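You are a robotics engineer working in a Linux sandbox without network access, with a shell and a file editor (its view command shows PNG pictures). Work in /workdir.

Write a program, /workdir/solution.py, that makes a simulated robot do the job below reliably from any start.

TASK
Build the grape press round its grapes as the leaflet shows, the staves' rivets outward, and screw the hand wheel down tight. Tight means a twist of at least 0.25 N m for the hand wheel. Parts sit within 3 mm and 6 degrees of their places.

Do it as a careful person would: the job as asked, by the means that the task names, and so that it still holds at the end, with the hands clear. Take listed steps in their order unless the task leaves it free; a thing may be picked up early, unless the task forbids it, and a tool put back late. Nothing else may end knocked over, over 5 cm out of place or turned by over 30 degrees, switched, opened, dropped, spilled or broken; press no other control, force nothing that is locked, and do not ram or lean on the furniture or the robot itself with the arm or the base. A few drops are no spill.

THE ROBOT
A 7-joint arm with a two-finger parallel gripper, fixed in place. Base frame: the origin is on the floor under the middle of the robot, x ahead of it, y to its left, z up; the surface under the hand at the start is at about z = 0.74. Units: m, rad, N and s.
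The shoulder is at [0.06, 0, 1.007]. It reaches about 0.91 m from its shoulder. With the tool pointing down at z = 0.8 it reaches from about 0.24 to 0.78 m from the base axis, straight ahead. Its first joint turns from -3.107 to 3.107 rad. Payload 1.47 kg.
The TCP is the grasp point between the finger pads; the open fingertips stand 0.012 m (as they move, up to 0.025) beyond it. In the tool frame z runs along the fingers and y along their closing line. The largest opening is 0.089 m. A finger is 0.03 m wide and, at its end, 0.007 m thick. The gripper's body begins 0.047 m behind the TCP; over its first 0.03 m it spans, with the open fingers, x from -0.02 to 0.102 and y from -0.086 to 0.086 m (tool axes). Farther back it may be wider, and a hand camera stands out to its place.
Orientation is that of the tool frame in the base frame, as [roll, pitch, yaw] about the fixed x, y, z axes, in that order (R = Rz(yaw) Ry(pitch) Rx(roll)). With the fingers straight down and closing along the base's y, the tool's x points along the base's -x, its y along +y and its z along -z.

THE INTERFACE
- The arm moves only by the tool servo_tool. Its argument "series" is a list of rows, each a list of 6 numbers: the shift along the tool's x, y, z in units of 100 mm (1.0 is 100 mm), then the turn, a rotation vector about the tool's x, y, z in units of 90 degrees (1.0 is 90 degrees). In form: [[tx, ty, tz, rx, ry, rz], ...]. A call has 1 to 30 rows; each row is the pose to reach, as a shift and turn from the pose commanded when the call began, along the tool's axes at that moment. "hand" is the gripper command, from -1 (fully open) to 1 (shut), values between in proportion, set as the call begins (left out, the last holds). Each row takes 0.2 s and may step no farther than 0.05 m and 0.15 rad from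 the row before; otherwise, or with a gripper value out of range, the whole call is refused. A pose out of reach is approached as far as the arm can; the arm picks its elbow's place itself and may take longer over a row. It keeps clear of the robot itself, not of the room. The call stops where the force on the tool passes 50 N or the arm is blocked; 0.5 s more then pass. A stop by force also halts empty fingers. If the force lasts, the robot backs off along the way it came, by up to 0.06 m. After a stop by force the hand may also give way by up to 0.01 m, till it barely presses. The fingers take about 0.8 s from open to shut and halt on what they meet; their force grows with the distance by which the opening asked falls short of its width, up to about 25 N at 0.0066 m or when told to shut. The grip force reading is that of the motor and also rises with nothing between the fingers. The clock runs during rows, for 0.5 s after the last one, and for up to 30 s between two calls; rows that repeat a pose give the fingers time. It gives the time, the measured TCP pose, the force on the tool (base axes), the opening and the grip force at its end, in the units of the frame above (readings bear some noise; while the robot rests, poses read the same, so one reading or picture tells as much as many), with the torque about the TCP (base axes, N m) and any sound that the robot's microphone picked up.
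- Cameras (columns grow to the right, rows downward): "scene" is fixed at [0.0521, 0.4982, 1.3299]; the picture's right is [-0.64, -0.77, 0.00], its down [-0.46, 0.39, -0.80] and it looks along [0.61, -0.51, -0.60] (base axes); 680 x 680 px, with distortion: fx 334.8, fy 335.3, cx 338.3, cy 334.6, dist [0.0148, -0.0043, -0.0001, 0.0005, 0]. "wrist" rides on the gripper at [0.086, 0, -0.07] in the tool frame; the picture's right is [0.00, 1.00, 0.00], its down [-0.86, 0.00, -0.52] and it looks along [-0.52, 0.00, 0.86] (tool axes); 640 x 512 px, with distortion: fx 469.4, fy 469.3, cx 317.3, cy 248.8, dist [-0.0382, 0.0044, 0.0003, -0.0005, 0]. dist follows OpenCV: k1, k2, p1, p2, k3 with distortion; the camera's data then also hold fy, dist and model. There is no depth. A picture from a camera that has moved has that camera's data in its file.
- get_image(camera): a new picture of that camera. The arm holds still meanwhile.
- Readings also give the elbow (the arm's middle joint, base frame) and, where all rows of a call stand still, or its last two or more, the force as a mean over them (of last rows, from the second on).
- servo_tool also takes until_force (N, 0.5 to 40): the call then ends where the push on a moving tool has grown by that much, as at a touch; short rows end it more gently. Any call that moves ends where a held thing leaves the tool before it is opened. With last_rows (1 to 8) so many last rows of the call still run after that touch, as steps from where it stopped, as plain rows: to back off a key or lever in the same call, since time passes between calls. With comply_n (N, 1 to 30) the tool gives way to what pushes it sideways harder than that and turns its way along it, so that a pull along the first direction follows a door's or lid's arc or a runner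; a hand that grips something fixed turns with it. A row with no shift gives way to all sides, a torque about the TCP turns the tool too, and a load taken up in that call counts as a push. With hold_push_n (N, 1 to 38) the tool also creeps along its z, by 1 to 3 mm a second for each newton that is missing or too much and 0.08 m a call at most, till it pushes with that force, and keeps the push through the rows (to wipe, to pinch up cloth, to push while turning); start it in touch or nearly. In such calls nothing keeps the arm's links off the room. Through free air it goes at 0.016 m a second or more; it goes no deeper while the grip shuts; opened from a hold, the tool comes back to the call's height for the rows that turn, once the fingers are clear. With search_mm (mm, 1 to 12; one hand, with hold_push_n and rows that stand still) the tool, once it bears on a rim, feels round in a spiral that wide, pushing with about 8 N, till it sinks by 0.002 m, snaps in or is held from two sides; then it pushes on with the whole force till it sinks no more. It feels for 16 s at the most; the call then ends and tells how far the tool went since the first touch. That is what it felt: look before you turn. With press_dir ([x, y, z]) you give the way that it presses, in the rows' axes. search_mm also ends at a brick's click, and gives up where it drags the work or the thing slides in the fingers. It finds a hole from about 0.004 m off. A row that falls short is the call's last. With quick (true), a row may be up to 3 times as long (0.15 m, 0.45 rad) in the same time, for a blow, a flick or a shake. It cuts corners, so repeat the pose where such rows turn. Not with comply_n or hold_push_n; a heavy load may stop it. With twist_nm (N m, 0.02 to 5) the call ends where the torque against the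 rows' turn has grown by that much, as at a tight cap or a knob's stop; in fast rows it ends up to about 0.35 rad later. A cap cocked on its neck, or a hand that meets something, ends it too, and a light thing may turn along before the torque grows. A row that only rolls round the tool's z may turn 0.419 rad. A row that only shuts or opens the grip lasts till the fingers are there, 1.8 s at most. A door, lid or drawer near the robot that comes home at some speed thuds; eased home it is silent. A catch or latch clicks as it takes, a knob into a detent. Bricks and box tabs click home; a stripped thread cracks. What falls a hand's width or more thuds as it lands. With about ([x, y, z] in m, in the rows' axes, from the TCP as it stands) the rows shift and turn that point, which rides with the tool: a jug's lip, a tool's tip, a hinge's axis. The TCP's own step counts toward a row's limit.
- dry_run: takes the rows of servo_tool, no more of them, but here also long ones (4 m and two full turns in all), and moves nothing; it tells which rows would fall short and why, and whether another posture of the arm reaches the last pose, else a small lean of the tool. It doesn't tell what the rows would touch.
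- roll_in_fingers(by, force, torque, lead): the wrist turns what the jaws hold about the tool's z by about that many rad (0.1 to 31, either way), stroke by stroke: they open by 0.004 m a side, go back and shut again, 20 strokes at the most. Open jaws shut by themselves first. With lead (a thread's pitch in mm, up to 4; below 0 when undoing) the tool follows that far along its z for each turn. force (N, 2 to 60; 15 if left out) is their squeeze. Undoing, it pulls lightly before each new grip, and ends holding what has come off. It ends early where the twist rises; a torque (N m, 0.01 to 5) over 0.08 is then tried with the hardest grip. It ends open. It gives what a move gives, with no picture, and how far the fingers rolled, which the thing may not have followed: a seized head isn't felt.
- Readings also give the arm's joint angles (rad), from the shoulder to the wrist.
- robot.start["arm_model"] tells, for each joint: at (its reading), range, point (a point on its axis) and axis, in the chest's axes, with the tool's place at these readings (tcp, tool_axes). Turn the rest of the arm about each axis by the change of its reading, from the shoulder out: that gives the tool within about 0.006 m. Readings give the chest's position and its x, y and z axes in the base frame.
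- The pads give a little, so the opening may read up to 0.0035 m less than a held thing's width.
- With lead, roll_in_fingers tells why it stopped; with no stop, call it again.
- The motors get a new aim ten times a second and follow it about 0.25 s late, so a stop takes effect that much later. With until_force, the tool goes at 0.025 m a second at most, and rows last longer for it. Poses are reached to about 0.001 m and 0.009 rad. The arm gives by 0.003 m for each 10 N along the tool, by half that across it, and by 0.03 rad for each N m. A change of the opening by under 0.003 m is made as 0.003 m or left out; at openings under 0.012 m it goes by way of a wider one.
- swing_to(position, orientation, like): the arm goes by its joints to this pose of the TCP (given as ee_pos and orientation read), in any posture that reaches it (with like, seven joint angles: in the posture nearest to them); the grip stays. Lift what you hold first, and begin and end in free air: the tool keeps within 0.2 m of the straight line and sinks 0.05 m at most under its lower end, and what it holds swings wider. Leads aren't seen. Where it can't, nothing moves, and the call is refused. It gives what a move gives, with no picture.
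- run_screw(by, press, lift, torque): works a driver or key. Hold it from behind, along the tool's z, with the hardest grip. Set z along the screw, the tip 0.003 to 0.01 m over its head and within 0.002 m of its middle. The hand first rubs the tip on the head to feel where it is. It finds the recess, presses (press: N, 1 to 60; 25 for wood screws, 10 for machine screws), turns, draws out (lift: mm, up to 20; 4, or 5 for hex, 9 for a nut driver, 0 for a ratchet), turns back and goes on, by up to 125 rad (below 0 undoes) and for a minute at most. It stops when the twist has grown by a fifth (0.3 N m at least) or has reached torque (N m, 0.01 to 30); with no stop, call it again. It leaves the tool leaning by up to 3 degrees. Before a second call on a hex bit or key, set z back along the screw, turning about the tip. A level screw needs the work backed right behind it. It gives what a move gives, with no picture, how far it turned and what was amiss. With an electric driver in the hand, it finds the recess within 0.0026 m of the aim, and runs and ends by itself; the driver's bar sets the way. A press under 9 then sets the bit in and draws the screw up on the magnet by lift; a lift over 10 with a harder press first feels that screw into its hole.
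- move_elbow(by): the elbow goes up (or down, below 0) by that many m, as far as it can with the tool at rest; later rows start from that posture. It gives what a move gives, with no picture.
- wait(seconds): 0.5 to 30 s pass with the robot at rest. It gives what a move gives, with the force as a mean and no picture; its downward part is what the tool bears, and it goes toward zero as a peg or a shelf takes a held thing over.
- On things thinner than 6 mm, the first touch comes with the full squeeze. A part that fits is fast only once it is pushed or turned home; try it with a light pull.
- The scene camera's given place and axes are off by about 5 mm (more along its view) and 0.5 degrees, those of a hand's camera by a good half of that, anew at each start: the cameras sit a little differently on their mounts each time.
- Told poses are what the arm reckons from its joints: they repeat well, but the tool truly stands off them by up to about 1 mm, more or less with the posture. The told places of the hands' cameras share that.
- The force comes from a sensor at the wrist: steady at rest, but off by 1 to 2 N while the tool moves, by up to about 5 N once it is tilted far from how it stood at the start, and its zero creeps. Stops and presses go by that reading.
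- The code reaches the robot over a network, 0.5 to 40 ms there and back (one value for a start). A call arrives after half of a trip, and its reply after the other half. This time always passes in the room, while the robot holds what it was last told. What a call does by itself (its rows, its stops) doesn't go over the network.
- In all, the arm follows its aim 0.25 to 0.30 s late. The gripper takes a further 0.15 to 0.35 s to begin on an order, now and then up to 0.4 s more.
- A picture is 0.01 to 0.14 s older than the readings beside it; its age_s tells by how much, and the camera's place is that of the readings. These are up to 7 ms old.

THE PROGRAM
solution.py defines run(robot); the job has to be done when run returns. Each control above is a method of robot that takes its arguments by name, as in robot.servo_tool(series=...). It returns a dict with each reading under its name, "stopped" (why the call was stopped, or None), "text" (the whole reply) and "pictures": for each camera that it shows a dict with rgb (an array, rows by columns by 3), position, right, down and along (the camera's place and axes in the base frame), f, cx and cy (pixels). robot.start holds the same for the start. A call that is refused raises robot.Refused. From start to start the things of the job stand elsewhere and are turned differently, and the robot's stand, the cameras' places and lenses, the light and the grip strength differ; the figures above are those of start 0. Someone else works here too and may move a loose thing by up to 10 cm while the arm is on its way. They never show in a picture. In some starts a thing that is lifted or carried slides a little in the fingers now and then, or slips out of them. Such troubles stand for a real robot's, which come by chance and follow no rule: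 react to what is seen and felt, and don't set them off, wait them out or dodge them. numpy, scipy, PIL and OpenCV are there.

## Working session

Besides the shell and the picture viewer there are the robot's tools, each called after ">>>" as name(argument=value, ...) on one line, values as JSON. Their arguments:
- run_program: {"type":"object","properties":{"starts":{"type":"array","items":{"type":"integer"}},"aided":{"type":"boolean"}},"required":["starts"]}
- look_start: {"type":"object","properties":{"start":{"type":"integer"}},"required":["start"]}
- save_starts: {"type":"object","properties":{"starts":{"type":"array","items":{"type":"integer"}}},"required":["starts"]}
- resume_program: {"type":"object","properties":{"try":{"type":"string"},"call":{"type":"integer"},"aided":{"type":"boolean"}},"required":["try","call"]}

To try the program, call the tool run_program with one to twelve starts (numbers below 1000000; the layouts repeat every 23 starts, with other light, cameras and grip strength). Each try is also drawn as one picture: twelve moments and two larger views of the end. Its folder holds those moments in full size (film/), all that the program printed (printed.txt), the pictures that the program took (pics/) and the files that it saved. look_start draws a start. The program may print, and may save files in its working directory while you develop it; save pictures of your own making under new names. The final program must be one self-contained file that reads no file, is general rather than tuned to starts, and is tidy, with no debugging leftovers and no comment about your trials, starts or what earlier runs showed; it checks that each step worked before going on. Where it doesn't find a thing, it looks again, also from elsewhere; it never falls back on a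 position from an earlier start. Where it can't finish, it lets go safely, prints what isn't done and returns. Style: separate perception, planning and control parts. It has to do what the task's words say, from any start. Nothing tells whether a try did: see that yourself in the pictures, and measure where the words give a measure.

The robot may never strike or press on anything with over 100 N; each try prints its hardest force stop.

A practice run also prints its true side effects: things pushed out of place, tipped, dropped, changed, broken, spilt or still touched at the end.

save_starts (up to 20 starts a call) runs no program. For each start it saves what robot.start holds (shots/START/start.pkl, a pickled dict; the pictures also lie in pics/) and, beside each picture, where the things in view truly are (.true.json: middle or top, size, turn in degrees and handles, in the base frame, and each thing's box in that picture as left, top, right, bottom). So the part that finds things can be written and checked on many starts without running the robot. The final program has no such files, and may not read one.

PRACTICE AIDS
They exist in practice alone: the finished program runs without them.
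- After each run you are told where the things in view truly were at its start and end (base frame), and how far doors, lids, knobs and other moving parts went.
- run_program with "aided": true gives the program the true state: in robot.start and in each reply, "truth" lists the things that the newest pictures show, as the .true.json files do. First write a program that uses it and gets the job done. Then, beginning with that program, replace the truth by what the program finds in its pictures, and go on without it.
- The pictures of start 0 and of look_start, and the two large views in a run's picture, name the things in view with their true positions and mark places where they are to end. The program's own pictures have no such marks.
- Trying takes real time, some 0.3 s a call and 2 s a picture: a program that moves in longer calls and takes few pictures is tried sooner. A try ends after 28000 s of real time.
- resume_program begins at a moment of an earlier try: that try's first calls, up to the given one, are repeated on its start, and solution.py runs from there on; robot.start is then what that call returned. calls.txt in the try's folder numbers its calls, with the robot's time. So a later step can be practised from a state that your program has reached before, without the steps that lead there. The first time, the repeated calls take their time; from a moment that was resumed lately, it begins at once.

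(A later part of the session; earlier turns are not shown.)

```bash
cd /workdir && cat src/f_control.py src/g_scout.py
```

```text
# ======================================================================================
# Control: the arm
# ======================================================================================

class Setback(Exception):
    """A step didn't work; it may be tried again."""


class Impasse(Exception):
    """The job can't go on."""


@contextmanager
def noting_setbacks(subject):
    try:
        yield
    except Setback as setback:
        print(f"{subject}: {setback}")


class Arm:
    """Motions of the tool. `aim` is the commanded pose, kept in step with the readings."""

    def __init__(self, robot):
        self.robot = robot
        self.reading = robot.start
        self.aim = self.pose
        self.holding = False

    @property
    def pose(self):
        axes = Rotation.from_euler("xyz", self.reading["orientation"]).as_matrix()
        return Pose(self.reading["ee_pos"], axes)

    @property
    def opening(self):
        return self.reading["grip_width"]

    @property
    def twist(self):
        """The torque on the tool about the upright."""
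        return self.reading["ft_torque"][2]

    @property
    def elbow_astray(self):
        """Whether the elbow has drifted far to the side."""
        return abs(self.reading["joint angles"][2]) > 1.1

    def call(self, control, **arguments):
        """Runs one control and returns why it stopped, or None."""
        try:
            self.reading = getattr(self.robot, control)(**arguments)
        except self.robot.Refused as refusal:
            raise Setback(f"{control} was refused: {refusal}") from None
        stop, self.aim = self.reading["stopped"], self.pose
        if self.holding and ("left the tool" in (stop or "") or self.opening < 2 * MM):
            self.holding = False
            raise Setback("the part left the fingers")
        return stop

    def follow(self, poses, opening=None, **options):
        """Runs through the poses and returns why it stopped early, or None."""
        if opening is not None:
            options["hand"] = float(np.clip(1 - 2 * opening / FULL_OPENING, -1, 1))
        poses = list(poses)
        while poses:
            origin, rows = self.aim.inverse(), []
            while poses and len(rows) < 30:
                step = origin * poses[0]
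                swing = turn_vector(step.R)
                if rows and np.linalg.norm(swing) > 2.8:
                    break
                rows.append(np.r_[step.p * 10, swing / (np.pi / 2)].tolist())
                target = poses.pop(0)
            stop = self.call("servo_tool", series=rows, **options)
            if not stop and np.linalg.norm(self.pose.p - target.p) > 8 * MM:
                stop = "the pose wasn't reached"
            if stop:
                return stop
            self.aim = between(target, self.pose, min(1.0, 0.25 + np.linalg.norm(rows[-1]) / 1.5))
        return None

    def travel(self, poses, opening=None):
        """Runs through free air and comes to rest."""
        stop = self.follow(poses + poses[-1:], opening)
        if stop:
            raise Setback(stop)

    @property
    def stride(self):
        return (28 if self.holding else 46) * MM

    def move(self, goal, opening=None):
        self.travel(straight(self.aim, goal, self.stride, self.holding), opening)

    def sweep(self, goal, opening=None):
        self.travel(arc(self.aim, goal, self.stride, self.holding), opening)

    def touch(self, goal, force, detour=lambda pose: pose):
        """Moves until the force has grown that much; tells whether it did."""
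        way = [detour(pose) for pose in straight(self.aim, goal, 4.5 * MM)]
        return self.follow(way, until_force=force) is not None

    def set_fingers(self, opening):
        self.holding = False
        self.follow([self.aim] * 3, opening)

    def swing(self, goal, joints):
        self.call("swing_to", position=goal.p.tolist(), like=joints.tolist(),
                  orientation=Rotation.from_matrix(goal.R).as_euler("xyz").tolist())

    def picture(self):
        return self.robot.get_image(camera="wrist")["pictures"]["wrist"]


# ======================================================================================
# Control: looking about
# ======================================================================================

class Scout:
    """Takes the camera round and keeps the room's list of things up to date."""

    FOUND = 0.5               # silhouette score from which a part counts as seen
    RACK_FOUND = 0.3
    PRESENT = 0.55            # share of a part that has to show its colour
    ALL_ROUND = ((0, 0.5), (1.6, 0), (2.4, 0.2), (0, 0.12), (-1.6, 0), (-2.4, 0.2))   # roll, pitch

    def __init__(self, arm, planner):
        self.arm, self.planner, self.room = arm, planner, planner.room
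        self.white, self.mount = None, Pose()

    def shot(self):
        return self.arm.picture(), self.arm.pose, self.arm.opening

    def develop(self, shots):
        return [View(picture, self.white, self.mount, tool, opening)
                for picture, tool, opening in shots]

    def look(self):
        return self.develop([self.shot()])[0]

    def go(self, goal, opening=None, grip=None):
        """Travels clear of all things, with the fingers at that opening or holding the grip."""
        if self.arm.elbow_astray and not grip:
            self.perch()
        self.travel(goal, opening, grip)

    def travel(self, goal, opening, grip=None):
        if grip:
            points, margin = grip.bulk(), Planner.CARRY_MARGIN
        else:
            points, margin = gripper_points(round(max(opening, self.arm.opening) / MM)), Planner.PATH_MARGIN
        corners = goal and self.planner.route(self.arm.pose, goal, points, margin)
        if not corners:
            raise Setback("there is no clear path")
        first, last = corners
        if np.linalg.norm(first.p - self.arm.pose.p) > MM:
            self.arm.move(first)
        self.arm.sweep(last, opening)
        if last is not goal:
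            self.arm.move(goal)

    @staticmethod
    def high_pose(angle, pitch=0.0):
        return Pose(SHOULDER + heading(angle) * 0.53 + UP * (TABLE + 0.43), tool_axes(angle, pitch))

    def perch(self):
        """Goes high over the table, and brings the elbow up there."""
        pose = self.high_pose(np.clip(azimuth(self.arm.pose.p), -0.8, 0.8), 0.4)
        self.travel(pose, self.arm.opening)
        self.arm.swing(pose, self.planner.kinematics.solve(pose))

    def shot_of(self, target, distance, roll=0.0, pitch=0.5):
        self.go(self.planner.viewpoint(target, distance, roll, pitch), FULL_OPENING)
        return self.shot()

    def views_round(self, spot, angles=ALL_ROUND, distance=0.35):
        """Views of a spot, from those of the sides that can be got to."""
        shots = []
        for angle in angles:
            with noting_setbacks("looking round"):
                shots.append(self.shot_of(spot, distance, *angle))
        return self.develop(shots) or [self.look()]

    def sweep_table(self, spread=0.8):
        """Pictures of the whole table; the tool has to be high above it."""
        angles = np.linspace(-spread, spread, 9) * (-1 if self.arm.pose.p[1] > 0 else 1)
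        poses = [self.high_pose(angle, 0.4 if k % 2 else 0.8) for k, angle in enumerate(angles)]
        self.arm.swing(poses[0], self.planner.kinematics.solve(poses[0]))
        shots = []
        for pose in poses:
            self.arm.sweep(pose, FULL_OPENING)
            shots.append(self.shot())
        return shots

    # ---- the first survey

    def survey(self):
        shots = self.sweep_table()
        self.white = table_colour([picture for picture, _, _ in shots])
        if not self.find_furniture(self.develop(shots)):
            shots += self.sweep_table(1.1)
            if not self.find_furniture(self.develop(shots)):
                raise Setback("the press and its two racks weren't found")
        shots += self.calibrate_on_press(shots)
        views = self.develop(shots)
        for rack in self.room.loose(RACK):
            self.orient_rack(rack, views)
        for step in STEPS[1:]:
            self.find_parts(step.kind, len(step.places), views)
        self.room.mark_table()

    def find_furniture(self, views):
        room = self.room
        room.things = []
        for score, pose in Finder(views, []).anywhere(PRESS)[:1]:
            if score > self.FOUND:
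                room.press = room.add(PRESS, pose)
        for score, pose in Finder(views, room.things).anywhere(PRINTS, np.linspace(-1, 1, 21))[:1]:
            if score > self.RACK_FOUND:
                room.add(LEAFLET, pose)
        for score, pose in Finder(views, room.things).anywhere(stocked_rack(RACK_SLOTS))[:2]:
            if score > self.RACK_FOUND:
                rack = room.add(RACK, pose)
                for slot in RACK_SLOTS:
                    room.add(STAVE, pose * slot, rack=rack, slot=slot)
        return room.press in room.things and len(room.loose(RACK)) == 2

    def calibrate_on_press(self, earlier):
        """Looks at the press from all round, for its pose and for the camera's true seat."""
        press, others = self.room.press, self.room.without(self.room.press)
        shots = [self.shot_of(press.pose(UP * 60 * MM), 0.35, *angle) for angle in self.ALL_ROUND]
        press.pose, self.mount, fit = calibrate(self.develop(earlier + shots), press, others)
        if fit < 0.6:
            raise Setback("the press couldn't be measured")
        views = self.develop(shots)
        press.pose = max((press.pose * Pose(R=socket.R) for socket in SOCKETS),
                         key=lambda pose: spout_and_feet_seen(views, pose))
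        return shots

    def orient_rack(self, rack, views):
        """Finds out which way the rivets face, looking from the rack's ends if need be."""
        others = self.room.without(rack, *self.room.staves_in(rack))
        outward = np.sign((rack.pose.p - self.room.press.pose.p) @ rack.pose.R[:, 0])
        ends = [rack.pose((side * outward * 70 * MM, 0, 0)) for side in (1, -1)]
        while True:
            ways = [refine(views, Thing(stocked_rack(RACK_SLOTS), rack.pose * Pose.flat(0, 0, 0, yaw)),
                           others)[0] for yaw in (0, np.pi)]
            rivets = [rivets_seen(views, [Thing(STAVE, way * slot) for slot in RACK_SLOTS], others)
                      for way in ways]
            if (max(rivets) > 0.02 and min(rivets) < 0.01) or not ends:
                return self.set_rack(rack, ways[int(np.argmax(rivets))])
            views = views + self.develop([self.shot_of(ends.pop(0) + UP * 60 * MM, 0.3)])

    def set_rack(self, rack, pose):
        rack.pose = pose
        for stave in self.room.staves_in(rack):
            stave.pose = pose * stave.slot

    def find_parts(self, kind, count, views):
        """Adds up to so many parts of the kind that the views show."""
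        for score, pose in Finder(views, self.room.things).anywhere(kind)[:count]:
            if score > self.FOUND:
                self.room.add(kind, refine(views, Thing(kind, pose), self.room.things)[0])

    # ---- looking again

    def relocate(self, thing, views, reach, swing):
        """Measures the thing anew if it is within reach of where it was; tells whether it is."""
        group, sought, least = [thing], thing, self.FOUND
        if thing.rack:
            staves = self.room.staves_in(thing.rack)
            group, least = staves + [thing.rack], self.RACK_FOUND
            sought = Thing(stocked_rack(tuple(stave.slot for stave in staves)), thing.rack.pose)
        others = self.room.without(*group)
        finder = Finder(views, others)
        swing = min(swing, np.pi / (2 if thing.rack else sought.kind.folds))
        score, pose = finder.near(sought.kind, sought.pose, reach, np.arange(-swing, swing + 0.01, 0.1))
        if reach > 20 * MM:
            score, pose = finder.near(sought.kind, pose, 15 * MM, np.linspace(-0.15, 0.15, 7))
        if score < least:
            return False
        pose, _ = refine(views, Thing(sought.kind, pose), others, reaches=(10, 6, 4, 2, 2))
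        if thing.rack:
            self.set_rack(thing.rack, pose)
        else:
            thing.pose = pose
        return True

    def confirm(self, thing):
        """Takes a picture from here, and tells whether the thing is about where it was."""
        views, others = [self.look()], self.room.without(thing)
        on_table = thing.rack or self.room.on_table(thing)
        if not (on_table and self.relocate(thing, views, 10 * MM, 0.1)):
            pose, fit = refine(views, thing, others, (2 * MM, 2 * MM, 0, 0, 0, 0.03))
            if fit > 0.3 and not thing.rack:
                thing.pose = pose
            elif on_table:
                return False
        return colour_seen(views, thing, others) > self.PRESENT

    def find_moved(self, thing):
        """Looks for a thing that has been pushed about on the table; tells whether it is found."""
        upright = thing.kind is not STAVE and thing.pose.tilt < 0.05 and self.room.on_table(thing)
        if not (thing.rack or upright):
            return False
        views, was = self.views_round(thing.middle, self.ALL_ROUND[:2], 0.42), thing.middle
        found = self.relocate(thing, views, 0.13, np.pi)
        if np.linalg.norm(thing.middle - was) > 15 * MM:
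            thing.failed_holds.clear()
        return found and colour_seen(views, thing, self.room.without(thing)) > self.PRESENT

    def pick_out(self, kind, views, centre, reach, cell):
        """Adds a part that lies anyhow within reach of the centre and returns it, or None."""
        known = self.room.without()
        for spot in Carving(views, known, kind, centre, reach, cell).bright_spots():
            central = np.linalg.norm(spot - centre) < 90 * MM and len(views) <= len(self.ALL_ROUND)
            close = views if central else self.views_round(spot)
            pose = Carving(close, known, kind, spot, 2 * kind.shape.radius + 15 * MM, 3 * MM).best_pose()
            if pose and colour_seen(close, Thing(kind, pose), known) > self.PRESENT:
                thing = self.room.add(kind, pose)
                self.room.note_place(thing)
                return thing
        return None

    def find_fallen(self, thing):
        """Looks all round for a thing that may lie anyhow; forgets it unless it is found."""
        self.room.things.remove(thing)
        over_press = np.linalg.norm((thing.middle - self.room.press.middle)[:2]) < 0.1
        spot = np.array([*thing.middle[:2], TABLE + (0.1 if over_press else 0.04)])
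        found = self.pick_out(thing.kind, self.views_round(spot), spot, 0.33, 6 * MM)
        if found and np.linalg.norm(found.middle - thing.middle) < 15 * MM:
            found.failed_holds = thing.failed_holds
        return found

    def find_again(self, thing):
        """The thing as it lies now, or None."""
        return thing if self.find_moved(thing) else self.find_fallen(thing)

    def search_table(self, kind):
        """Looks over the whole table for one more part of the kind."""
        for spread in (0.9, 1.15, 0.7):
            self.perch()
            views, count = self.develop(self.sweep_table(spread)), len(self.room.things)
            if kind is not STAVE:
                self.find_parts(kind, 1, views)
            if len(self.room.things) > count or self.pick_out(kind, views, (0.55, 0, TABLE), 0.7, 8 * MM):
                return
        raise Impasse(f"no {kind.name} was found")

    # ---- checking the work

    def measure_seat(self, thing, views, least):
        """Measures a part in the press and notes whether it is in its place; tells whether it could."""
        others = self.room.without(thing)
        pose, fit = (thing.pose, 1.0) if thing.kind is STAVE else seat_pose(views, thing, others)
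        if fit < least or colour_seen(views, Thing(thing.kind, pose), others) < self.PRESENT:
            return False
        thing.pose = pose
        self.room.note_place(thing)
        return True

    def check_seat(self, thing, view):
        """Makes sure that a part sits in its place; else it is found, and counts as loose."""
        if self.measure_seat(thing, [view], 0.3) and thing.place:
            return
        views = [view] + self.views_round(thing.middle, self.ALL_ROUND[1:5:3], 0.27)
        if not self.measure_seat(thing, views, 0.3):
            self.find_fallen(thing)

    def inspect_press(self):
        """Sees after a mishap whether the parts that lie free in the press are still in place."""
        room = self.room
        parts = [thing for thing in room.of_kind(PLATE, BLOCK, BRIDGE) if thing.place]
        views = parts and self.views_round(room.press.middle, self.ALL_ROUND[:2] + self.ALL_ROUND[4:5], 0.3)
        for thing in parts:
            if not (self.measure_seat(thing, views, 0.5) or colour_seen(views, thing, room.without(thing)) > 0.3):
                thing.place = None
            if not thing.place:
                return room.loosen_above(thing)
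```

```bash
cd /workdir && cat src/h_job.py dbg.py lg.sh
```

```text
# ======================================================================================
# Control: the job
# ======================================================================================

class Builder:
    TOUCH = 5.0               # N
    TIGHT = 0.35              # N m
    PATIENCE = 14             # moves without headway
    PROBES = ((0, 0), (0, 0), (0, 2), (0, -2), (2, 0), (-2, 0))       # mm along the part's x and y

    def __init__(self, robot):
        self.arm, self.room = Arm(robot), Room()
        self.planner = Planner(Kinematics(robot.start), self.room)
        self.scout = Scout(self.arm, self.planner)
        self.grip = None      # on the part that is being handled

    def build(self):
        """Works through the leaflet until it is done, or nothing more comes of trying."""
        self.scout.survey()
        fruitless = best = 0
        while self.room.open_steps() and fruitless < self.PATIENCE:
            step = self.room.open_steps()[0]
            with noting_setbacks(step.kind.name):
                self.advance(step)
            if self.grip:
                self.recover()
            placed = sum(thing.place is not None for thing in self.room.things)
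            fruitless, best = 0 if placed > best else fruitless + 1, max(best, placed)

    def advance(self, step):
        """Moves one part to its place, or to a spot from where it can go there."""
        if not self.room.loose(step.kind):
            return self.scout.search_table(step.kind)
        move = self.approach(step)
        if move.grip.width == 0:
            self.drag(move)
        elif move.place is None:
            self.take(move)
            self.set_aside(move)
        else:
            self.take(move)
            self.build_in(move, step)
        if move.place and step.kind is not WHEEL:
            self.check_seats(move.grip.thing)

    def build_in(self, move, step):
        if move.slides:
            self.arm.touch(move.tool.raised(move.grip.tool.p[2] - move.tool.p[2]), 3 * self.TOUCH)
        else:
            self.set_in(move, step)
        if step.kind is WHEEL:
            self.screw_down(move)
        else:
            self.let_go(move)

    def check_seats(self, thing):
        """Sees that the part sits in its place, and that it hasn't pushed its fellow out of its own."""
        view = self.scout.look()
        fellows = [other for other in self.room.of_kind(thing.kind) if other.place and other.kind is not STAVE]
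        for part in [thing] + fellows:
            self.scout.check_seat(part, view)

    def recover(self):
        """Frees the hand after a setback, and sees where things are now."""
        grip, lifted = self.grip, self.room.held
        with noting_setbacks(grip.thing.kind.name):
            move = self.arm.holding and self.planner.parking_move(grip)
            if move:
                self.set_aside(move)
        with noting_setbacks(grip.thing.kind.name):
            if self.grip:
                self.let_go_here()
                self.scout.find_again(grip.thing)
            if lifted and np.linalg.norm((lifted.middle - self.room.press.middle)[:2]) < 0.2:
                self.scout.inspect_press()

    def let_go_here(self):
        """Lowers what the fingers may hold until it rests, opens them and rises."""
        arm, grip, lifted = self.arm, self.grip, self.room.held
        self.grip = self.room.held = None
        if arm.holding:
            arm.holding = False
            arm.touch(Pose((*arm.pose.p[:2], TABLE), arm.pose.R), self.TOUCH)
        if lifted:
            lifted.pose = arm.pose * grip.hold.inverse()
        arm.set_fingers(min(max(arm.opening + 6 * MM, grip.release), FULL_OPENING))
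        arm.follow(straight(arm.pose, arm.pose.raised(60 * MM), 20 * MM))

    def withdraw(self):
        if self.grip:
            self.let_go_here()
        self.scout.perch()

    # ---- taking a part

    def approach(self, step):
        """Hovers over a part until fresh pictures bear out the plan; returns the move."""
        thing, sightings = None, 0
        for _ in range(6):
            move = self.planner.plan(step, thing)
            if not move:
                self.scout.find_again(thing or self.room.loose(step.kind)[0])
                raise Setback("no grip was found")
            grip, sightings = move.grip, sightings if move.grip.thing is thing else 0
            hover = self.planner.hover(grip.tool, gripper_points(round(grip.opening / MM)), 70 * MM)
            if sightings and hover and near(hover, self.arm.pose, 12 * MM, 0.3):
                return move
            self.scout.go(hover, grip.opening)
            if sightings > 1:
                return move
            if self.scout.confirm(grip.thing):
                thing, sightings = grip.thing, sightings + 1
            else:
                thing, sightings = self.scout.find_again(grip.thing), 0
                if thing is None or thing.place:
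                    break
        raise Setback("it isn't where it was seen")

    def take(self, move):
        grip = self.grip = move.grip
        grip.thing.failed_holds.append(grip.hold)         # it counts as failed until it has worked
        self.pinch(grip)
        if not move.slides:
            self.lift(grip)
        grip.thing.failed_holds.clear()

    def descend(self, grip, beyond=0.0):
        """Feels its way down to the grip; returns how far over it the fingers have stopped."""
        self.arm.move(Pose((*grip.tool.p[:2], self.arm.aim.p[2]), grip.tool.R), grip.opening)
        self.arm.touch(grip.tool.raised(-beyond), self.TOUCH)
        return self.arm.pose.p[2] - grip.tool.p[2]

    def pinch(self, grip):
        arm = self.arm
        if self.descend(grip) > 2 * MM:
            raise Setback("the fingers met something on their way down")
        arm.set_fingers(0.0)
        if abs(arm.opening - grip.width) > 3.5 * MM:
            raise Setback(f"the fingers closed to {arm.opening / MM:.0f} mm")
        grip.hold = grip.hold * grip.tool.inverse() * arm.pose

    def lift(self, grip):
        """Raises the part a little, and puts it back if it doesn't come along as it should."""
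        arm, thing = self.arm, grip.thing
        start, width, rack = arm.aim, arm.opening, thing.rack
        arm.holding, self.room.held, thing.rack = True, thing, None
        if np.any(grip.escape):
            arm.move(arm.pose.raised(2 * MM))
            arm.move(arm.pose.shifted(grip.escape))
        caught = arm.touch(arm.pose.raised(22 * MM), 3 * self.TOUCH)
        if caught or abs(arm.opening - width) > 1.2 * MM:
            arm.touch(start, self.TOUCH)
            arm.holding, self.room.held, thing.rack = False, None, rack
            raise Setback("it is caught" if caught else "it slid in the fingers")

    def drag(self, move):
        arm, self.grip = self.arm, move.grip
        if abs(self.descend(move.grip, 8 * MM)) > 5 * MM:
            raise Setback("its top isn't where it was seen")
        goal = move.tool.raised(arm.aim.p[2] - move.tool.p[2])
        way = [arm.aim] * 4 + straight(arm.aim, goal, 5 * MM, eased=True) + [goal] * 3
        arm.follow(way, hold_push_n=8.0, press_dir=(-UP @ arm.aim.R).tolist())
        self.rise(move)

    # ---- setting it down

    def carry(self, move, least):
        """Takes the part to over its goal, and sees how it sits in the fingers."""
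        grip = move.grip
        self.scout.go(self.planner.hover(move.tool, grip.bulk(), least, Planner.CARRY_MARGIN), grip=grip)
        grip.hold = hold_seen(self.scout.look(), grip, self.room.without())

    def line_up(self, move, least, probe=(0, 0)):
        """Brings the part, as it sits in the fingers, square over its goal."""
        tool = move.tool.shifted(move.goal.R @ (*probe, 0) * MM)
        hover = self.planner.hover(tool, move.grip.bulk(), least)
        if not (hover and near(hover, self.arm.pose, 0.1, 0.6)):
            raise Setback("it sits askew in the fingers")
        self.arm.move(hover)
        return tool

    def lower(self, move, tool, detour=lambda pose: pose):
        """Lowers the part till it touches; returns how far over its goal that is."""
        touched = self.arm.touch(tool.raised(0 if move.drop else -10 * MM), self.TOUCH, detour)
        if not (touched or move.drop):
            raise Setback("it found nothing to rest on")
        return self.arm.pose.p[2] - tool.p[2]

    def let_go(self, move):
        self.arm.set_fingers(max(move.grip.release, self.arm.opening))
        self.rise(move)

    def rise(self, move):
        move.grip.thing.pose = move.goal
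        self.grip = self.room.held = None
        self.arm.move(self.planner.lifted(self.arm.pose, self.arm.pose.p[2] + 90 * MM) or self.arm.pose)

    def set_aside(self, move):
        self.carry(move, 30 * MM)
        if not self.planner.can_set(move, 3 * MM, MM):
            raise Setback("it sits askew in the fingers")
        self.lower(move, self.line_up(move, 20 * MM))
        self.let_go(move)

    def set_in(self, move, step):
        """Lowers the part into its place; where it bears on a rim, tries again a little aside."""
        def lead_in(pose):
            over_entry = (pose.p[2] - move.tool.p[2] - step.entry) / MM
            return pose.shifted(move.goal.R @ X * step.lead_in
                                * np.interp(over_entry, (-25, -8, 8, 25), (0, 1, 1, 0)))

        arm, grip, taken = self.arm, move.grip, move.grip.hold
        for probe in self.PROBES:
            least = max(step.entry - move.drop, 0) + 12 * MM
            self.carry(move, least)
            margins = np.array((2.4, 2.0, 1.5, 1.0) if step.tipped else (1.0,)) * MM
            if not (lean_of(move.goal * grip.hold) < step.lean + 0.15
                    and abs(grip.hold.p[2] - taken.p[2]) < step.slide
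                    and any(self.planner.can_set(move, step.drop + 4 * MM, margin) for margin in margins)):
                raise Setback("it sits askew in the fingers")
            left = self.lower(move, self.line_up(move, least, probe), lead_in)
            if left < 2.5 * MM or (step.kind is WHEEL and left < step.entry + 1 * MM):
                return
            if step.kind is STAVE and left < step.entry - move.drop - 1 * MM and self.let_sink(move):
                return
            arm.move(arm.pose.raised(10 * MM))
        raise Setback("it doesn't go in")

    def let_sink(self, move):
        """Opens round a stave that is in its socket's mouth and follows it down; takes it again
        if it doesn't sink."""
        self.arm.set_fingers(move.grip.release)
        if not self.arm.touch(move.tool, self.TOUCH):
            return True
        self.arm.set_fingers(0.0)
        self.arm.holding = True
        return False

    # ---- the hand wheel

    def screw_down(self, move):
        """Spins the wheel down its thread; if it binds early, backs it off and tries again."""
        arm = self.arm
        for attempt in range(3):
            if attempt:
                arm.call("roll_in_fingers", by=-np.pi, lead=-2, force=20)
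            for _ in range(5):
                arm.holding = False
                if arm.call("roll_in_fingers", by=4 * np.pi, lead=2, torque=self.TIGHT + 0.05, force=20):
                    break
            tight = self.takes_twist(move.grip)
            if tight and arm.pose.p[2] < move.tool.p[2] + 5 * MM:
                break
        self.rise(move)
        self.scout.check_seat(move.grip.thing, self.scout.look())
        for wheel in self.room.of_kind(WHEEL):
            wheel.place = wheel.place if tight else None
            if not wheel.place and np.linalg.norm(wheel.pose.p - move.goal.p) < 12 * MM:
                raise Impasse("the hand wheel is on its thread, but didn't come down tight")

    def takes_twist(self, grip):
        """Whether the wheel, gripped hard and turned little by little, bears the twist."""
        arm, free, twist = self.arm, self.arm.twist, 0.0
        arm.set_fingers(0.0)
        for _ in range(25 if abs(arm.opening - grip.width) < 3.5 * MM else 0):
            arm.follow([arm.aim * Pose.flat(0, 0, 0, 0.005)] * 2)
            twist = arm.twist - free
            if twist > self.TIGHT:
                break
        arm.set_fingers(grip.width + 14 * MM)
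        return twist > self.TIGHT


def run(robot):
    builder = Builder(robot)
    try:
        builder.build()
    except (Setback, Impasse) as trouble:
        print(trouble)
    with noting_setbacks("withdrawing"):
        builder.withdraw()
    missing = [step.kind.name for step in builder.room.open_steps()]
    print(f"Not done: {', '.join(missing)}." if missing else "The press is built and tight.")


# ---------------------------------------------------------------- DEBUG TAIL
import pickle as _pk, json as _js, time as _tm
_log=open('log.txt','w',buffering=1); _S={'n':0,'t':0,'views':[],'room':None,'truth':None}
_print=print
def L(*a): _print(f"[{_S['n']} t{_S['t']:.0f}]",*a,file=_log)
def print(*a):
    L('PRINT',*a);_S['p']=_S.get('p',0)+1
    if _S['p']<5 or 'Not done' in str(a[0]) or 'is built' in str(a[0]): _print(f"[{_S['n']}]",*[str(x)[:110] for x in a])
def F(p): return f'({p.p[0]*1e3:.1f},{p.p[1]*1e3:.1f},{(p.p[2]-TABLE)*1e3:.1f},{np.degrees(p.yaw):.1f},t{np.degrees(p.tilt):.1f})'
def D(a,b,c=np.zeros(3)): return f'd{((a(c)-b(c))*1e3).round(1).tolist()}r{np.degrees(turn_vector(a.R@b.R.T)).round(1).tolist()}'
_call=Arm.call
def _c(self,control,**k):
    _S['n']+=1
    try: return _call(self,control,**k)
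    finally:
        r=self.reading;_S['t']=r['time']
        L(' ',control,len(k.get('series',[])),{a:(round(b,2) if isinstance(b,float) else b) for a,b in k.items() if a not in('series','position','like','orientation')},F(self.pose),'w%.1f'%(r['grip_width']*1e3),'F',r['force'],r['ft_torque'],'J3 %.1f'%r['joint angles'][2],r['stopped'] or '',*[f'SOUND {v}' for a,v in r.items() if 'sound' in a and v])
Arm.call=_c
def _pic(self):
    _S['n']+=1;r=self.robot.get_image(camera='wrist');_S['truth']=r.get('truth')
    room=_S['room'];_S['views'].append(dict(n=_S['n'],tool=(self.pose.p,self.pose.R),opening=self.opening,truth=r.get('truth'),white=_S['scout'].white,mount=(_S['scout'].mount.p,_S['scout'].mount.R),things=[(t.kind.name,t.pose.p,t.pose.R,t.place is not None) for t in room.things]))
    _pk.dump(_S['views'],open('views.pkl','wb'));L('  picture');return r['pictures']['wrist']
Arm.picture=_pic
def _wrap(o,name,after):
    f=getattr(o,name) if not isinstance(o,dict) else o[name]
    def g(*a,**k):
        t=_tm.process_time();r=f(*a,**k);s=after(r,*a,**k)
        if s: L(name,s,f'{_tm.process_time()-t:.1f}s')
        return r
    o.__setitem__(name,g) if isinstance(o,dict) else setattr(o,name,g)
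def _init(r,self,arm,pl): _S['room']=pl.room;_S['scout']=self
_wrap(Scout,'__init__',_init)
_wrap(Finder,'near',lambda r,s,k,g,reach,sw: len(s.views)<3 and f'{k.name} {r[0]:.2f} {D(r[1],g)}')
_wrap(Finder,'anywhere',lambda r,s,k,*a: f'{k.name} '+' '.join(f'{x:.2f}{F(p)}' for x,p in r[:3]))
def _hs(r,v,g,o):
    k,h,w=g.thing.kind,g.hold,g.width
    _S['views'][-1]['hold']=(k.name,h.p,h.R,w,r.p,r.R);_pk.dump(_S['views'],open('views.pkl','wb'))
    return f'{k.name} origin {D(r.inverse(),h.inverse())} at pads {D(r.inverse(),h.inverse(),h(UP*0.014))}'
_wrap(globals(),'hold_seen',_hs)
_wrap(globals(),'calibrate',lambda r,*a: f'{F(r[0])} {(r[1].p*1e3).round(1)} {(turn_vector(r[1].R)*1e3).round(1)} {r[2]:.2f}')
_wrap(globals(),'rivets_seen',lambda r,*a: f'{r:.2f}')
_wrap(Planner,'next_move',lambda r,s,t,*a: f'{t.kind.name} '+('NONE' if r is None else f'from {F(t.pose)} lean {lean_of(r.grip.tool):.2f} roll {roll_of(r.grip.tool):.1f} open {r.grip.opening*1e3:.0f} esc {np.round(r.grip.escape,3)} to {F(r.goal)} drop {r.drop*1e3:.0f} {"ASIDE" if r.place is None else ""}{"SLIDE" if r.slides else ""}'))
_wrap(Builder,'lower',lambda r,*a: f'left {r*1e3:.1f}')
_wrap(globals(),'colour_seen',lambda r,v,t,o: r<0.85 and f'{t.kind.name} {r:.2f}')
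def _tr(pose,kind):
    T=[t for v in _S['views'][-6:] for t in v['truth'] or [] if 'centre' in t]
    if not T: return ''
    m=pose(kind.shape.middle);t=min(T,key=lambda t:np.linalg.norm(m-t['centre']))
    return f" | truth {t['name'][:12]} d{((m-t['centre'])*1e3).round(1).tolist()} yaw {t.get('yaw')} tilt {t.get('tilt')}"
_wrap(Carving,'best_pose',lambda r,s: f'{s.kind.name} '+(f'{F(r)} up {r.R[2].round(2).tolist()}{_tr(r,s.kind)}' if r else 'NONE'))
_wrap(globals(),'seat_pose',lambda r,v,t,o: f'{t.kind.name} n{len(v)} fit {r[1]:.2f} {D(r[0],t.pose,t.shape.middle)}{_tr(r[0],t.kind)}')
_wrap(Room,'note_place',lambda r,s,t: not r and f'{t.kind.name} NOT IN PLACE')
_wrap(Planner,'parking_move',lambda r,s,g: f'{g.thing.kind.name} '+(F(r.goal) if r else 'NONE'))
_refine=refine
def refine(v,t,*a,**k):
    r=_refine(v,t,*a,**k)
    if __import__('sys')._getframe(1).f_code.co_name not in ('fitted','best_pose'): L('refine',f'{t.kind.name} {F(r[0])} fit {r[1]:.2f} {D(r[0],t.pose,t.shape.middle)}')
    return r
_lg=Builder.let_go
def _letgo(self,m):
    if m.tipped: L('release',D(self.arm.pose*m.grip.hold.inverse(),m.goal,m.grip.thing.shape.middle),'held',m.grip.hold.p[0].round(3),'drop',m.drop)
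    return _lg(self,m)
Builder.let_go=_letgo
#!/bin/bash
# lg.sh RUN FROM TO
awk -v a=$2 -v b=$3 '{n=substr($1,2)+0; if(n>=a&&n<=b) print}' runs/*$1/log.txt | grep -v '  picture' | cut -c1-200 | sed "s/ t[0-9]*\]/]/; s/servo_tool/s/; s/ \[[-0-9., ]*\] J3 [-0-9.]*//; s/stopped in row \([0-9]*\): the force on the tool changed.*/touch\1/; s/, /,/g; s/ [0-9.]*s$//; s/'until_force': /uf/; s/'hand': /h/; s/origin.*at pads//; s/esc \[0. 0. 0.\]//; s/  */ /g"
```

```bash
cd /workdir && cat src/e_planning.py
```

```text
# ======================================================================================
# Planning: grips, places and paths
# ======================================================================================

class Room:
    """What is known to stand on the table."""

    def __init__(self):
        self.things = []
        self.press = None
        self.held = None              # the thing in the fingers, which is in nobody's way
        self.table = None             # a patch of the table on which things were seen to stand

    def add(self, kind, pose, **details):
        self.things.append(Thing(kind, pose, **details))
        return self.things[-1]

    def without(self, *left_out):
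        return [thing for thing in self.things if thing not in (self.held, *left_out)]

    def of_kind(self, *kinds):
        return [thing for thing in self.things if thing.kind in kinds]

    def loose(self, kind):
        return [thing for thing in self.of_kind(kind) if not thing.place]

    def open_places(self, step):
        return [place for place in step.places if all(t.place is not place for t in self.things)]

    def open_steps(self):
        return [step for step in STEPS if self.open_places(step)]

    def goals(self, step):
        """The open places of a step, each with every pose in which a part fills it."""
        return [(place, self.press.pose * place * Pose.flat(0, 0, 0, fold * 2 * np.pi / step.kind.folds))
                for place in self.open_places(step) for fold in range(step.kind.folds)]

    def note_place(self, thing):
        """Notes the place that the thing fills, if any, and tells whether there is one."""
        step, thing.place = next(step for step in STEPS if step.kind is thing.kind), None
        for place, goal in self.goals(step):
            turning = turn_vector(thing.pose.R @ goal.R.T) * (1, 1, not step.spins)
            if (np.linalg.norm(thing.middle - goal(thing.shape.middle)) < step.slack
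                    and np.linalg.norm(turning) < 0.075):
                thing.place = place
        return thing.place is not None

    def loosen_above(self, thing):
        """What was built in after the thing has to be seen to again."""
        kinds = [step.kind for step in STEPS]
        for other in self.of_kind(*kinds[kinds.index(thing.kind) + 1:]):
            other.place = None

    def staves_in(self, rack):
        return [thing for thing in self.things if thing.rack is rack]

    @staticmethod
    def on_table(thing):
        return bounds(thing.shape, thing.pose)[0][2] < TABLE + 3 * MM

    def mark_table(self):
        corners = np.vstack([thing.pose(thing.shape.corners)[:, :2] for thing in self.things])
        self.table = Solid(np.vstack([level(corners, 0), level(corners, 2)]))

    def clearance(self, points, limit, ignored=()):
        """How far the points are from the nearest thing, up to limit."""
        things = self.without(*ignored)
        if not things:
            return limit
        boxes = np.array([bounds(thing.shape, thing.pose) for thing in things]) + [[-limit], [limit]]
        rows = np.ascontiguousarray(points.T)
        met = np.all((boxes[:, 0] < rows.max(axis=1)) & (boxes[:, 1] > rows.min(axis=1)), axis=1)
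        for k in np.flatnonzero(met):
            near = points[np.all((rows > boxes[k, 0, :, None]) & (rows < boxes[k, 1, :, None]), axis=0)]
            if len(near):
                limit = min(limit, things[k].shape.distance(things[k].pose.inverse()(near)).min())
        return limit


@dataclass(eq=False)
class Grip:
    """A way to take a thing."""
    thing: Thing
    width: float
    hold: Pose                # the tool in the thing's frame
    tool: Pose = None         # the tool as it takes the thing
    opening: float = 0.0      # of the fingers as they come down
    margin: float = 0.0       # room that they keep from other things
    cost: float = 0.0
    escape: tuple = (0, 0, 0)     # sideways shift that frees the thing before it is lifted

    @property
    def release(self):
        return max(self.width + 4.5 * MM, 15 * MM)

    @property
    def play(self):
        """How far the thing may swing between the pads: widely, if it is taken off its middle."""
        lever = self.tool.R @ (self.hold.inverse()(self.thing.shape.middle) - UP * 14 * MM)
        return 0.9 if abs(np.cross(lever, UP) @ self.tool.R[:, 1]) > 15 * MM else 0.15

    def load(self):
        """Points on the thing, in the tool frame."""
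        return self.hold.inverse()(self.thing.shape.surface(4 * MM))

    def bulk(self):
        """Points on the thing and on the gripper that holds it, in the tool frame."""
        return np.vstack([self.load(), gripper_points(round(self.width / MM))])


@dataclass(eq=False)
class Move:
    """A grip and where it takes the thing: to a place in the press, or aside onto the table."""
    grip: Grip
    goal: Pose
    place: Pose = None
    tipped: bool = False
    drop: float = 0.0
    slides: bool = False      # whether the thing slides there instead of being lifted

    @property
    def tool(self):
        """The tool as it lets go: the thing is then `drop` too high where it is held."""
        if not self.tipped:
            return (self.goal * self.grip.hold).raised(self.drop)
        held_at, half_size = self.grip.hold.p[0], self.grip.thing.shape.half_size
        far_end = np.array([-np.copysign(half_size[0], held_at), 0, half_size[2]])
        tip = (0, 0, 0, 0, self.drop / (far_end[0] - held_at), 0)
        return self.goal * nudged(self.grip.hold, far_end, tip)


def leaning_hold(pitch, width):
    """The tool in a pinch's frame, leaning about the closing line, its lowest part at the origin."""
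    axes = tool_axes(0, pitch)
    tip = np.array([np.cos(pitch) * np.clip(pitch, -0.8, 0.8), 0, abs(np.sin(pitch))]) * 15 * MM
    return Pose(tip - axes[:, 2] * fingertip(width), axes)


class Planner:
    PITCHES = (0, 0.12, -0.12, 0.24, -0.24, 0.38, -0.38, 0.52, 0.66, 0.8, 0.92)
    STEEPEST = 1.0            # lean of the tool
    AMPLE = 4 * MM            # room round the gripper
    LIFT = 40 * MM
    PATH_MARGIN = 10 * MM
    CARRY_MARGIN = 26 * MM    # a thing that is carried may slide in the fingers

    def __init__(self, kinematics, room):
        self.kinematics, self.room = kinematics, room

    def reaches(self, tool):
        """Whether the arm gets there with its wrist and forearm clear."""
        joints, radius = self.kinematics.solve(tool), self.kinematics.LINK_RADIUS
        if joints is None:
            return False
        balls = self.kinematics.links(joints)
        return balls[:, 2].min() > TABLE + radius and self.room.clearance(balls, radius) >= radius

    def clear(self, points, tools, margin, ignored=()):
        """Whether points that ride with the tool keep off the things at all these poses."""
        return all(self.room.clearance(tool(points), margin, ignored) >= margin for tool in tools)

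    def gripper_fits(self, tool, grip, opening, margin):
        """Whether the gripper can come straight down to the pose and work its fingers there."""
        shut, wide = (gripper_points(round(width / MM)) for width in (grip.width, opening))
        column = [tool.raised(height * MM) for height in (0, 10, 25, 45, 70, 100)]
        return (tool(shut)[:, 2].min() > TABLE + 0.5 * MM
                and self.clear(shut, column[:1], margin, [grip.thing])
                and self.clear(wide, column, margin, [grip.thing]))

    # ---- taking a thing

    def grips(self, thing, use, margin):
        """All ways to take the thing as it lies, whether they can be done or not."""
        found = []
        for pinch in thing.kind.pinches:
            frame = thing.pose * pinch.pose
            if frame.R[2, 2] < 0.6 or use not in pinch.uses:
                continue
            for side, pitch, skew in product((0, np.pi), self.PITCHES, pinch.skews):
                hold = pinch.pose * Pose.flat(0, 0, 0, side) * leaning_hold(pitch, pinch.width)
                tool = nudged(thing.pose, frame.p, (0, 0, 0, 0, 0, skew)) * hold
                opening = (pinch.width + 30 * MM * abs(np.sin(skew))) / np.cos(skew) + 4.5 * margin
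                cost = pinch.cost + 2 * lean_of(tool) - 2 * min(pitch, 0) + 3 * abs(skew)
                cost += roll_of(tool) ** 2 / 8
                cost += 2 * sum(near(hold, failed, 15 * MM, 0.6) for failed in thing.failed_holds)
                if opening < FULL_OPENING and lean_of(tool) < self.STEEPEST:
                    found.append(Grip(thing, pinch.width, hold, tool, max(opening, 16 * MM), margin, cost))
        return sorted(found, key=lambda grip: grip.cost)

    @lru_cache(maxsize=3000)
    def can_take(self, grip):
        """Whether the grip can be done; finds the shift that frees a thing under an overhang."""
        thing, fingers = grip.thing, gripper_points(round(grip.width / MM))
        if not (thing.shape.distance(grip.hold(fingers)).min() > -2.2 * MM
                and self.gripper_fits(grip.tool, grip, grip.opening, grip.margin)
                and self.reaches(grip.tool) and self.reaches(grip.tool.raised(self.LIFT))):
            return False
        if thing.rack:
            return True
        low, carried = grip.tool.raised(2 * MM), grip.bulk()
        leeway = self.room.clearance(low(carried), 3.5 * MM, [thing]) - 0.5 * MM
        shifts = [np.zeros(3)] + [heading(k * np.pi / 6) * length * MM
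                                  for length in (12, 24, 40, 60) for k in range(12)]
        for shift in shifts:
            slide = [low.shifted(shift * s) for s in (0.25, 0.5, 0.75)]
            rise = [low.shifted(shift).raised(height * MM) for height in range(0, 60, 8)]
            if (self.clear(carried, rise, leeway, [thing])
                    and self.clear(carried, slide, min(leeway, 0.0), [thing]) and self.reaches(rise[3])):
                grip.escape = shift
                return True
        return False

    # ---- setting it down

    def can_set(self, move, largest_drop=0.0, margin=2 * MM):
        """Whether the move can end as planned; finds the least drop that lets the fingers open."""
        for move.drop in np.arange(0, largest_drop + 0.5 * MM, MM):
            if self.gripper_fits(move.tool, move.grip, move.grip.release, margin):
                return self.reaches(move.tool) and self.reaches(move.tool.raised(2 * self.LIFT))
        return False

    def moves_into(self, grips, step):
        """All moves of these grips to the places in the press that no stray part blocks."""
        strays = [thing for thing in self.room.without(*{grip.thing for grip in grips})
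                  if not (thing.place or thing is self.room.press)]
        found = []
        for place, goal in self.room.goals(step):
            column = np.vstack([goal.raised(height * MM)(step.kind.shape.core) for height in (0, 30)])
            if self.room.clearance(column, 0.0, self.room.without(*strays)) >= 0:
                found += [Move(grip, goal, place, step.tipped) for grip in grips
                          if lean_of(goal * grip.hold) <= step.lean]
        return sorted(found, key=lambda move: move.grip.cost + 2 * lean_of(move.tool)
                      + roll_of(move.tool) ** 2 / 8)

    def direct_move(self, thing, step, margin):
        for move in self.moves_into(self.grips(thing, "build", margin), step):
            if self.can_take(move.grip) and self.can_set(move, step.drop):
                return move
        return None

    def free_spots(self, thing, up):
        """Free places on the table; the roomy ones, far from its edges and near by come first."""
        corners, found = thing.kind.resting(up)(thing.shape.corners), []
        size = np.linalg.norm(corners[:, :2], axis=1).max()
        for angle, radius in product(np.arange(-1.1, 1.1, 0.05), np.arange(0.36, 0.66, 0.03)):
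            spot = SHOULDER + heading(angle) * radius + UP * TABLE
            column = spot + np.outer([4, 14, 30, 45, 100], UP) * MM
            room = self.room.clearance(column, size + 60 * MM, [thing]) - size
            inland = min(-self.room.table.distance(spot)[0] - size / 2, 0.13)
            if room > 5 * MM and inland > 10 * MM:
                found.append((np.linalg.norm(spot - thing.middle) / 8 - room - inland / 2, spot))
        spots = []
        for _, spot in sorted(found, key=lambda pair: pair[0]):
            if all(np.linalg.norm(spot - other) > 45 * MM for other in spots):
                spots.append(spot)
        return spots[:12]

    def moves_aside(self, grip, up, spots):
        """Moves that set the gripped thing down on the table with that axis upward."""
        rest = grip.thing.kind.resting(up)
        if lean_of(rest * grip.hold) > self.STEEPEST:
            return
        for spot in spots:
            moves = [Move(grip, Pose.flat(*spot, yaw) * rest) for yaw in np.arange(12) * np.pi / 6]
            yield from islice((move for move in sorted(moves, key=lambda move: roll_of(move.tool))
                               if self.clear(grip.load(), [move.tool], 5 * MM, [grip.thing])
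                               and self.can_set(move, margin=5 * MM)), 4)

    def staging_move(self, thing, up, margin, onward):
        """A move to a spot on the table from where onward() finds a further move."""
        spots, rest, was = self.free_spots(thing, up), thing.kind.resting(up), (thing.pose, thing.rack)
        grips = sorted((grip for grip in self.grips(thing, "aside", margin)
                        if lean_of(rest * grip.hold) <= self.STEEPEST),
                       key=lambda grip: grip.cost + 3 * lean_of(rest * grip.hold) ** 2)
        for grip in islice(filter(self.can_take, grips), 4):
            for move in islice(self.moves_aside(grip, up, spots), 12):
                thing.pose, thing.rack = move.goal, None
                further = onward()
                thing.pose, thing.rack = was
                if further:
                    return move
        return None

    def righting_move(self, thing, step, margin):
        """A move that stands the thing where it can be taken from straight above and built in."""
        upright = replace(step, lean=min(step.lean, 0.13))
        return self.staging_move(thing, UP, margin, lambda: self.direct_move(thing, upright, self.AMPLE))

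    def laying_move(self, thing, step, margin):
        """A move that lays the thing where it can be righted."""
        for up in sorted(thing.kind.ups, key=lambda up: -thing.pose.R[2] @ up)[:2]:
            move = self.staging_move(thing, up, margin, lambda: self.righting_move(thing, step, self.AMPLE))
            if move:
                return move
        return None

    def shoving_move(self, thing, step):
        """A move that slides the thing home from a little beside its place."""
        goals = [(place, goal) for place, goal in self.room.goals(step)
                 if near(goal, thing.pose, 20 * MM, 0.3) and abs(goal.p[2] - thing.pose.p[2]) < 2.5 * MM]
        if not goals:
            return None
        for grip, (place, goal) in product(self.grips(thing, "shove", MM), goals):
            move = Move(grip, goal, place, slides=True)
            if (self.gripper_fits(grip.tool, grip, grip.opening, 0.3 * MM)
                    and self.can_set(move, margin=0.3 * MM)):
                return move
        return self.dragging_move(thing, goals, 2 * MM)

    def dragging_move(self, thing, goals, margin):
        """A move in which the shut fingers, pressed on its top, drag the thing to one of the goals."""
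        top = (*thing.middle[:2], bounds(thing.shape, thing.pose)[1][2])
        rolls = [wrap(thing.pose.yaw + k * np.pi / 6 - azimuth(top)) for k in range(12)]
        for pitch, roll in product(self.PITCHES, sorted(rolls, key=abs)):
            tool = Pose(top) * Pose.flat(0, 0, 0, azimuth(top) + roll) * leaning_hold(pitch, 0.0)
            grip = Grip(thing, 0.0, thing.pose.inverse() * tool, tool)
            if self.gripper_fits(tool, grip, 0.0, margin) and self.reaches(tool.raised(self.LIFT)):
                for move in (Move(grip, goal, place, slides=True) for place, goal in goals):
                    way = [pose.raised(3 * MM) for pose in straight(tool, move.tool, 15 * MM)]
                    if (self.clear(grip.load(), way, 0.0, [thing]) and all(map(self.reaches, way))
                            and self.clear(gripper_points(0), way, margin, [thing])):
                        return move
        return None

    def freeing_move(self, thing):
        """A move that drags a low thing over the table to a freer spot."""
        def worth(shift):
            spot = thing.middle + shift
            return (self.room.clearance(spot + np.outer([0, 0.05, 0.1], UP), 0.12, [thing])
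                    - abs(np.linalg.norm((spot - SHOULDER)[:2]) - 0.5))

        if bounds(thing.shape, thing.pose)[1][2] > TABLE + 40 * MM or not self.room.on_table(thing):
            return None
        shifts = sorted((heading(k * np.pi / 6) * 70 * MM for k in range(12)), key=worth, reverse=True)
        goals = [(None, thing.pose.shifted(shift)) for shift in shifts
                 if self.room.table.distance(thing.middle + shift)[0] < -40 * MM]
        return self.dragging_move(thing, goals[:5], 5 * MM)

    def next_move(self, thing, step):
        """The move that brings the thing most nearly to its place, or None."""
        plans = product((self.AMPLE, 1.5 * MM), (self.direct_move, self.righting_move, self.laying_move))
        return (self.shoving_move(thing, step)
                or next(filter(None, (plan(thing, step, margin) for margin, plan in plans)), None)
                or self.freeing_move(thing))

    def parking_move(self, grip):
        """A move that sets the gripped thing down anywhere, turning it as little as can be."""
        kind = grip.thing.kind
        up = min((UP, *kind.ups), key=lambda up: lean_of(kind.resting(up) * grip.hold))
        return next(self.moves_aside(grip, up, self.free_spots(grip.thing, up)), None)

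    def clearing_move(self, thing):
        """A move that takes the thing out of the way."""
        grips = islice(filter(self.can_take, self.grips(thing, "aside", 1.5 * MM)), 4)
        return next(filter(None, map(self.parking_move, grips)), None)

    def plan(self, step, preferred=None):
        """A move for a part of the step (strays and near ones first), or for what is in its way."""
        parts = sorted(self.room.loose(step.kind), key=lambda part: (
            part is not preferred, part.rack is not None, np.linalg.norm((part.middle - SHOULDER)[:2])))
        spots = np.array([thing.middle for thing in parts + [self.room.press]])
        in_the_way = sorted((thing for thing in self.room.things
                             if thing.kind.pinches and not (thing.place or thing.rack)
                             and np.linalg.norm(spots - thing.middle, axis=1).min() < 0.13),
                            key=lambda thing: (thing is not preferred, -thing.middle[2]))
        moves = chain((self.next_move(part, step) for part in parts), map(self.clearing_move, in_the_way))
        return next(filter(None, moves), None)

    # ---- getting there

    def lifted(self, tool, height):
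        """The pose at that height, drawn in toward the robot as far as its reach needs."""
        for inward in np.arange(0, 0.13, 0.015):
            pose = Pose((*tool.p[:2], height), tool.R).shifted(-heading(azimuth(tool.p)) * inward)
            if self.kinematics.solve(pose) is not None:
                return pose
        return None

    def route(self, start, goal, points, margin):
        """The two corners of the lowest clear path up, over and down, or None."""
        ends = [self.room.clearance(end(points), 2 * MM) for end in (start, goal)]
        for height in np.arange(max(start.p[2], goal.p[2]), 1.25, 0.015):
            first = start if height - start.p[2] < MM else self.lifted(start, height)
            last = goal if height - goal.p[2] < MM else self.lifted(goal, height)
            if first is None or last is None:
                return None
            over = arc(first, last, 12 * MM)
            if (self.clear(points, over, margin)
                    and all(pose(points)[:, 2].min() > TABLE + 0.75 * margin for pose in over)
                    and self.clear(points, straight(start, first, 12 * MM), ends[0] - MM)
                    and self.clear(points, straight(last, goal, 12 * MM), ends[1] - MM)
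                    and all(self.reaches(pose) for pose in over[2:-1:4])):
                return first, last
        return None

    def hover(self, tool, points, least, margin=PATH_MARGIN):
        """The lowest pose, at least so far over this one, that is free all round and above."""
        for height in np.arange(least, 0.2, 5 * MM):
            column = [tool.raised(height + extra * MM) for extra in (0, 20, 40, 60)]
            if self.clear(points, column, margin):
                return self.lifted(tool, tool.p[2] + height)
        return None

    def viewpoint(self, target, distance, roll=0.0, pitch=0.5):
        """A pose that aims the camera at the target, as near to that roll and pitch as can be."""
        for share, extra in product((1, 0.6, 0.3, 0), (0, 0.2, -0.2, 0.4, -0.4)):
            tool = Pose(R=tool_axes(azimuth(target) + roll * share, pitch + extra))
            camera = tool * CAMERA_MOUNT
            tool = tool.shifted(target - camera((0, 0, distance)))
            if self.reaches(tool) and self.clear(gripper_points(89), [tool], 15 * MM):
                return tool
        return None
```

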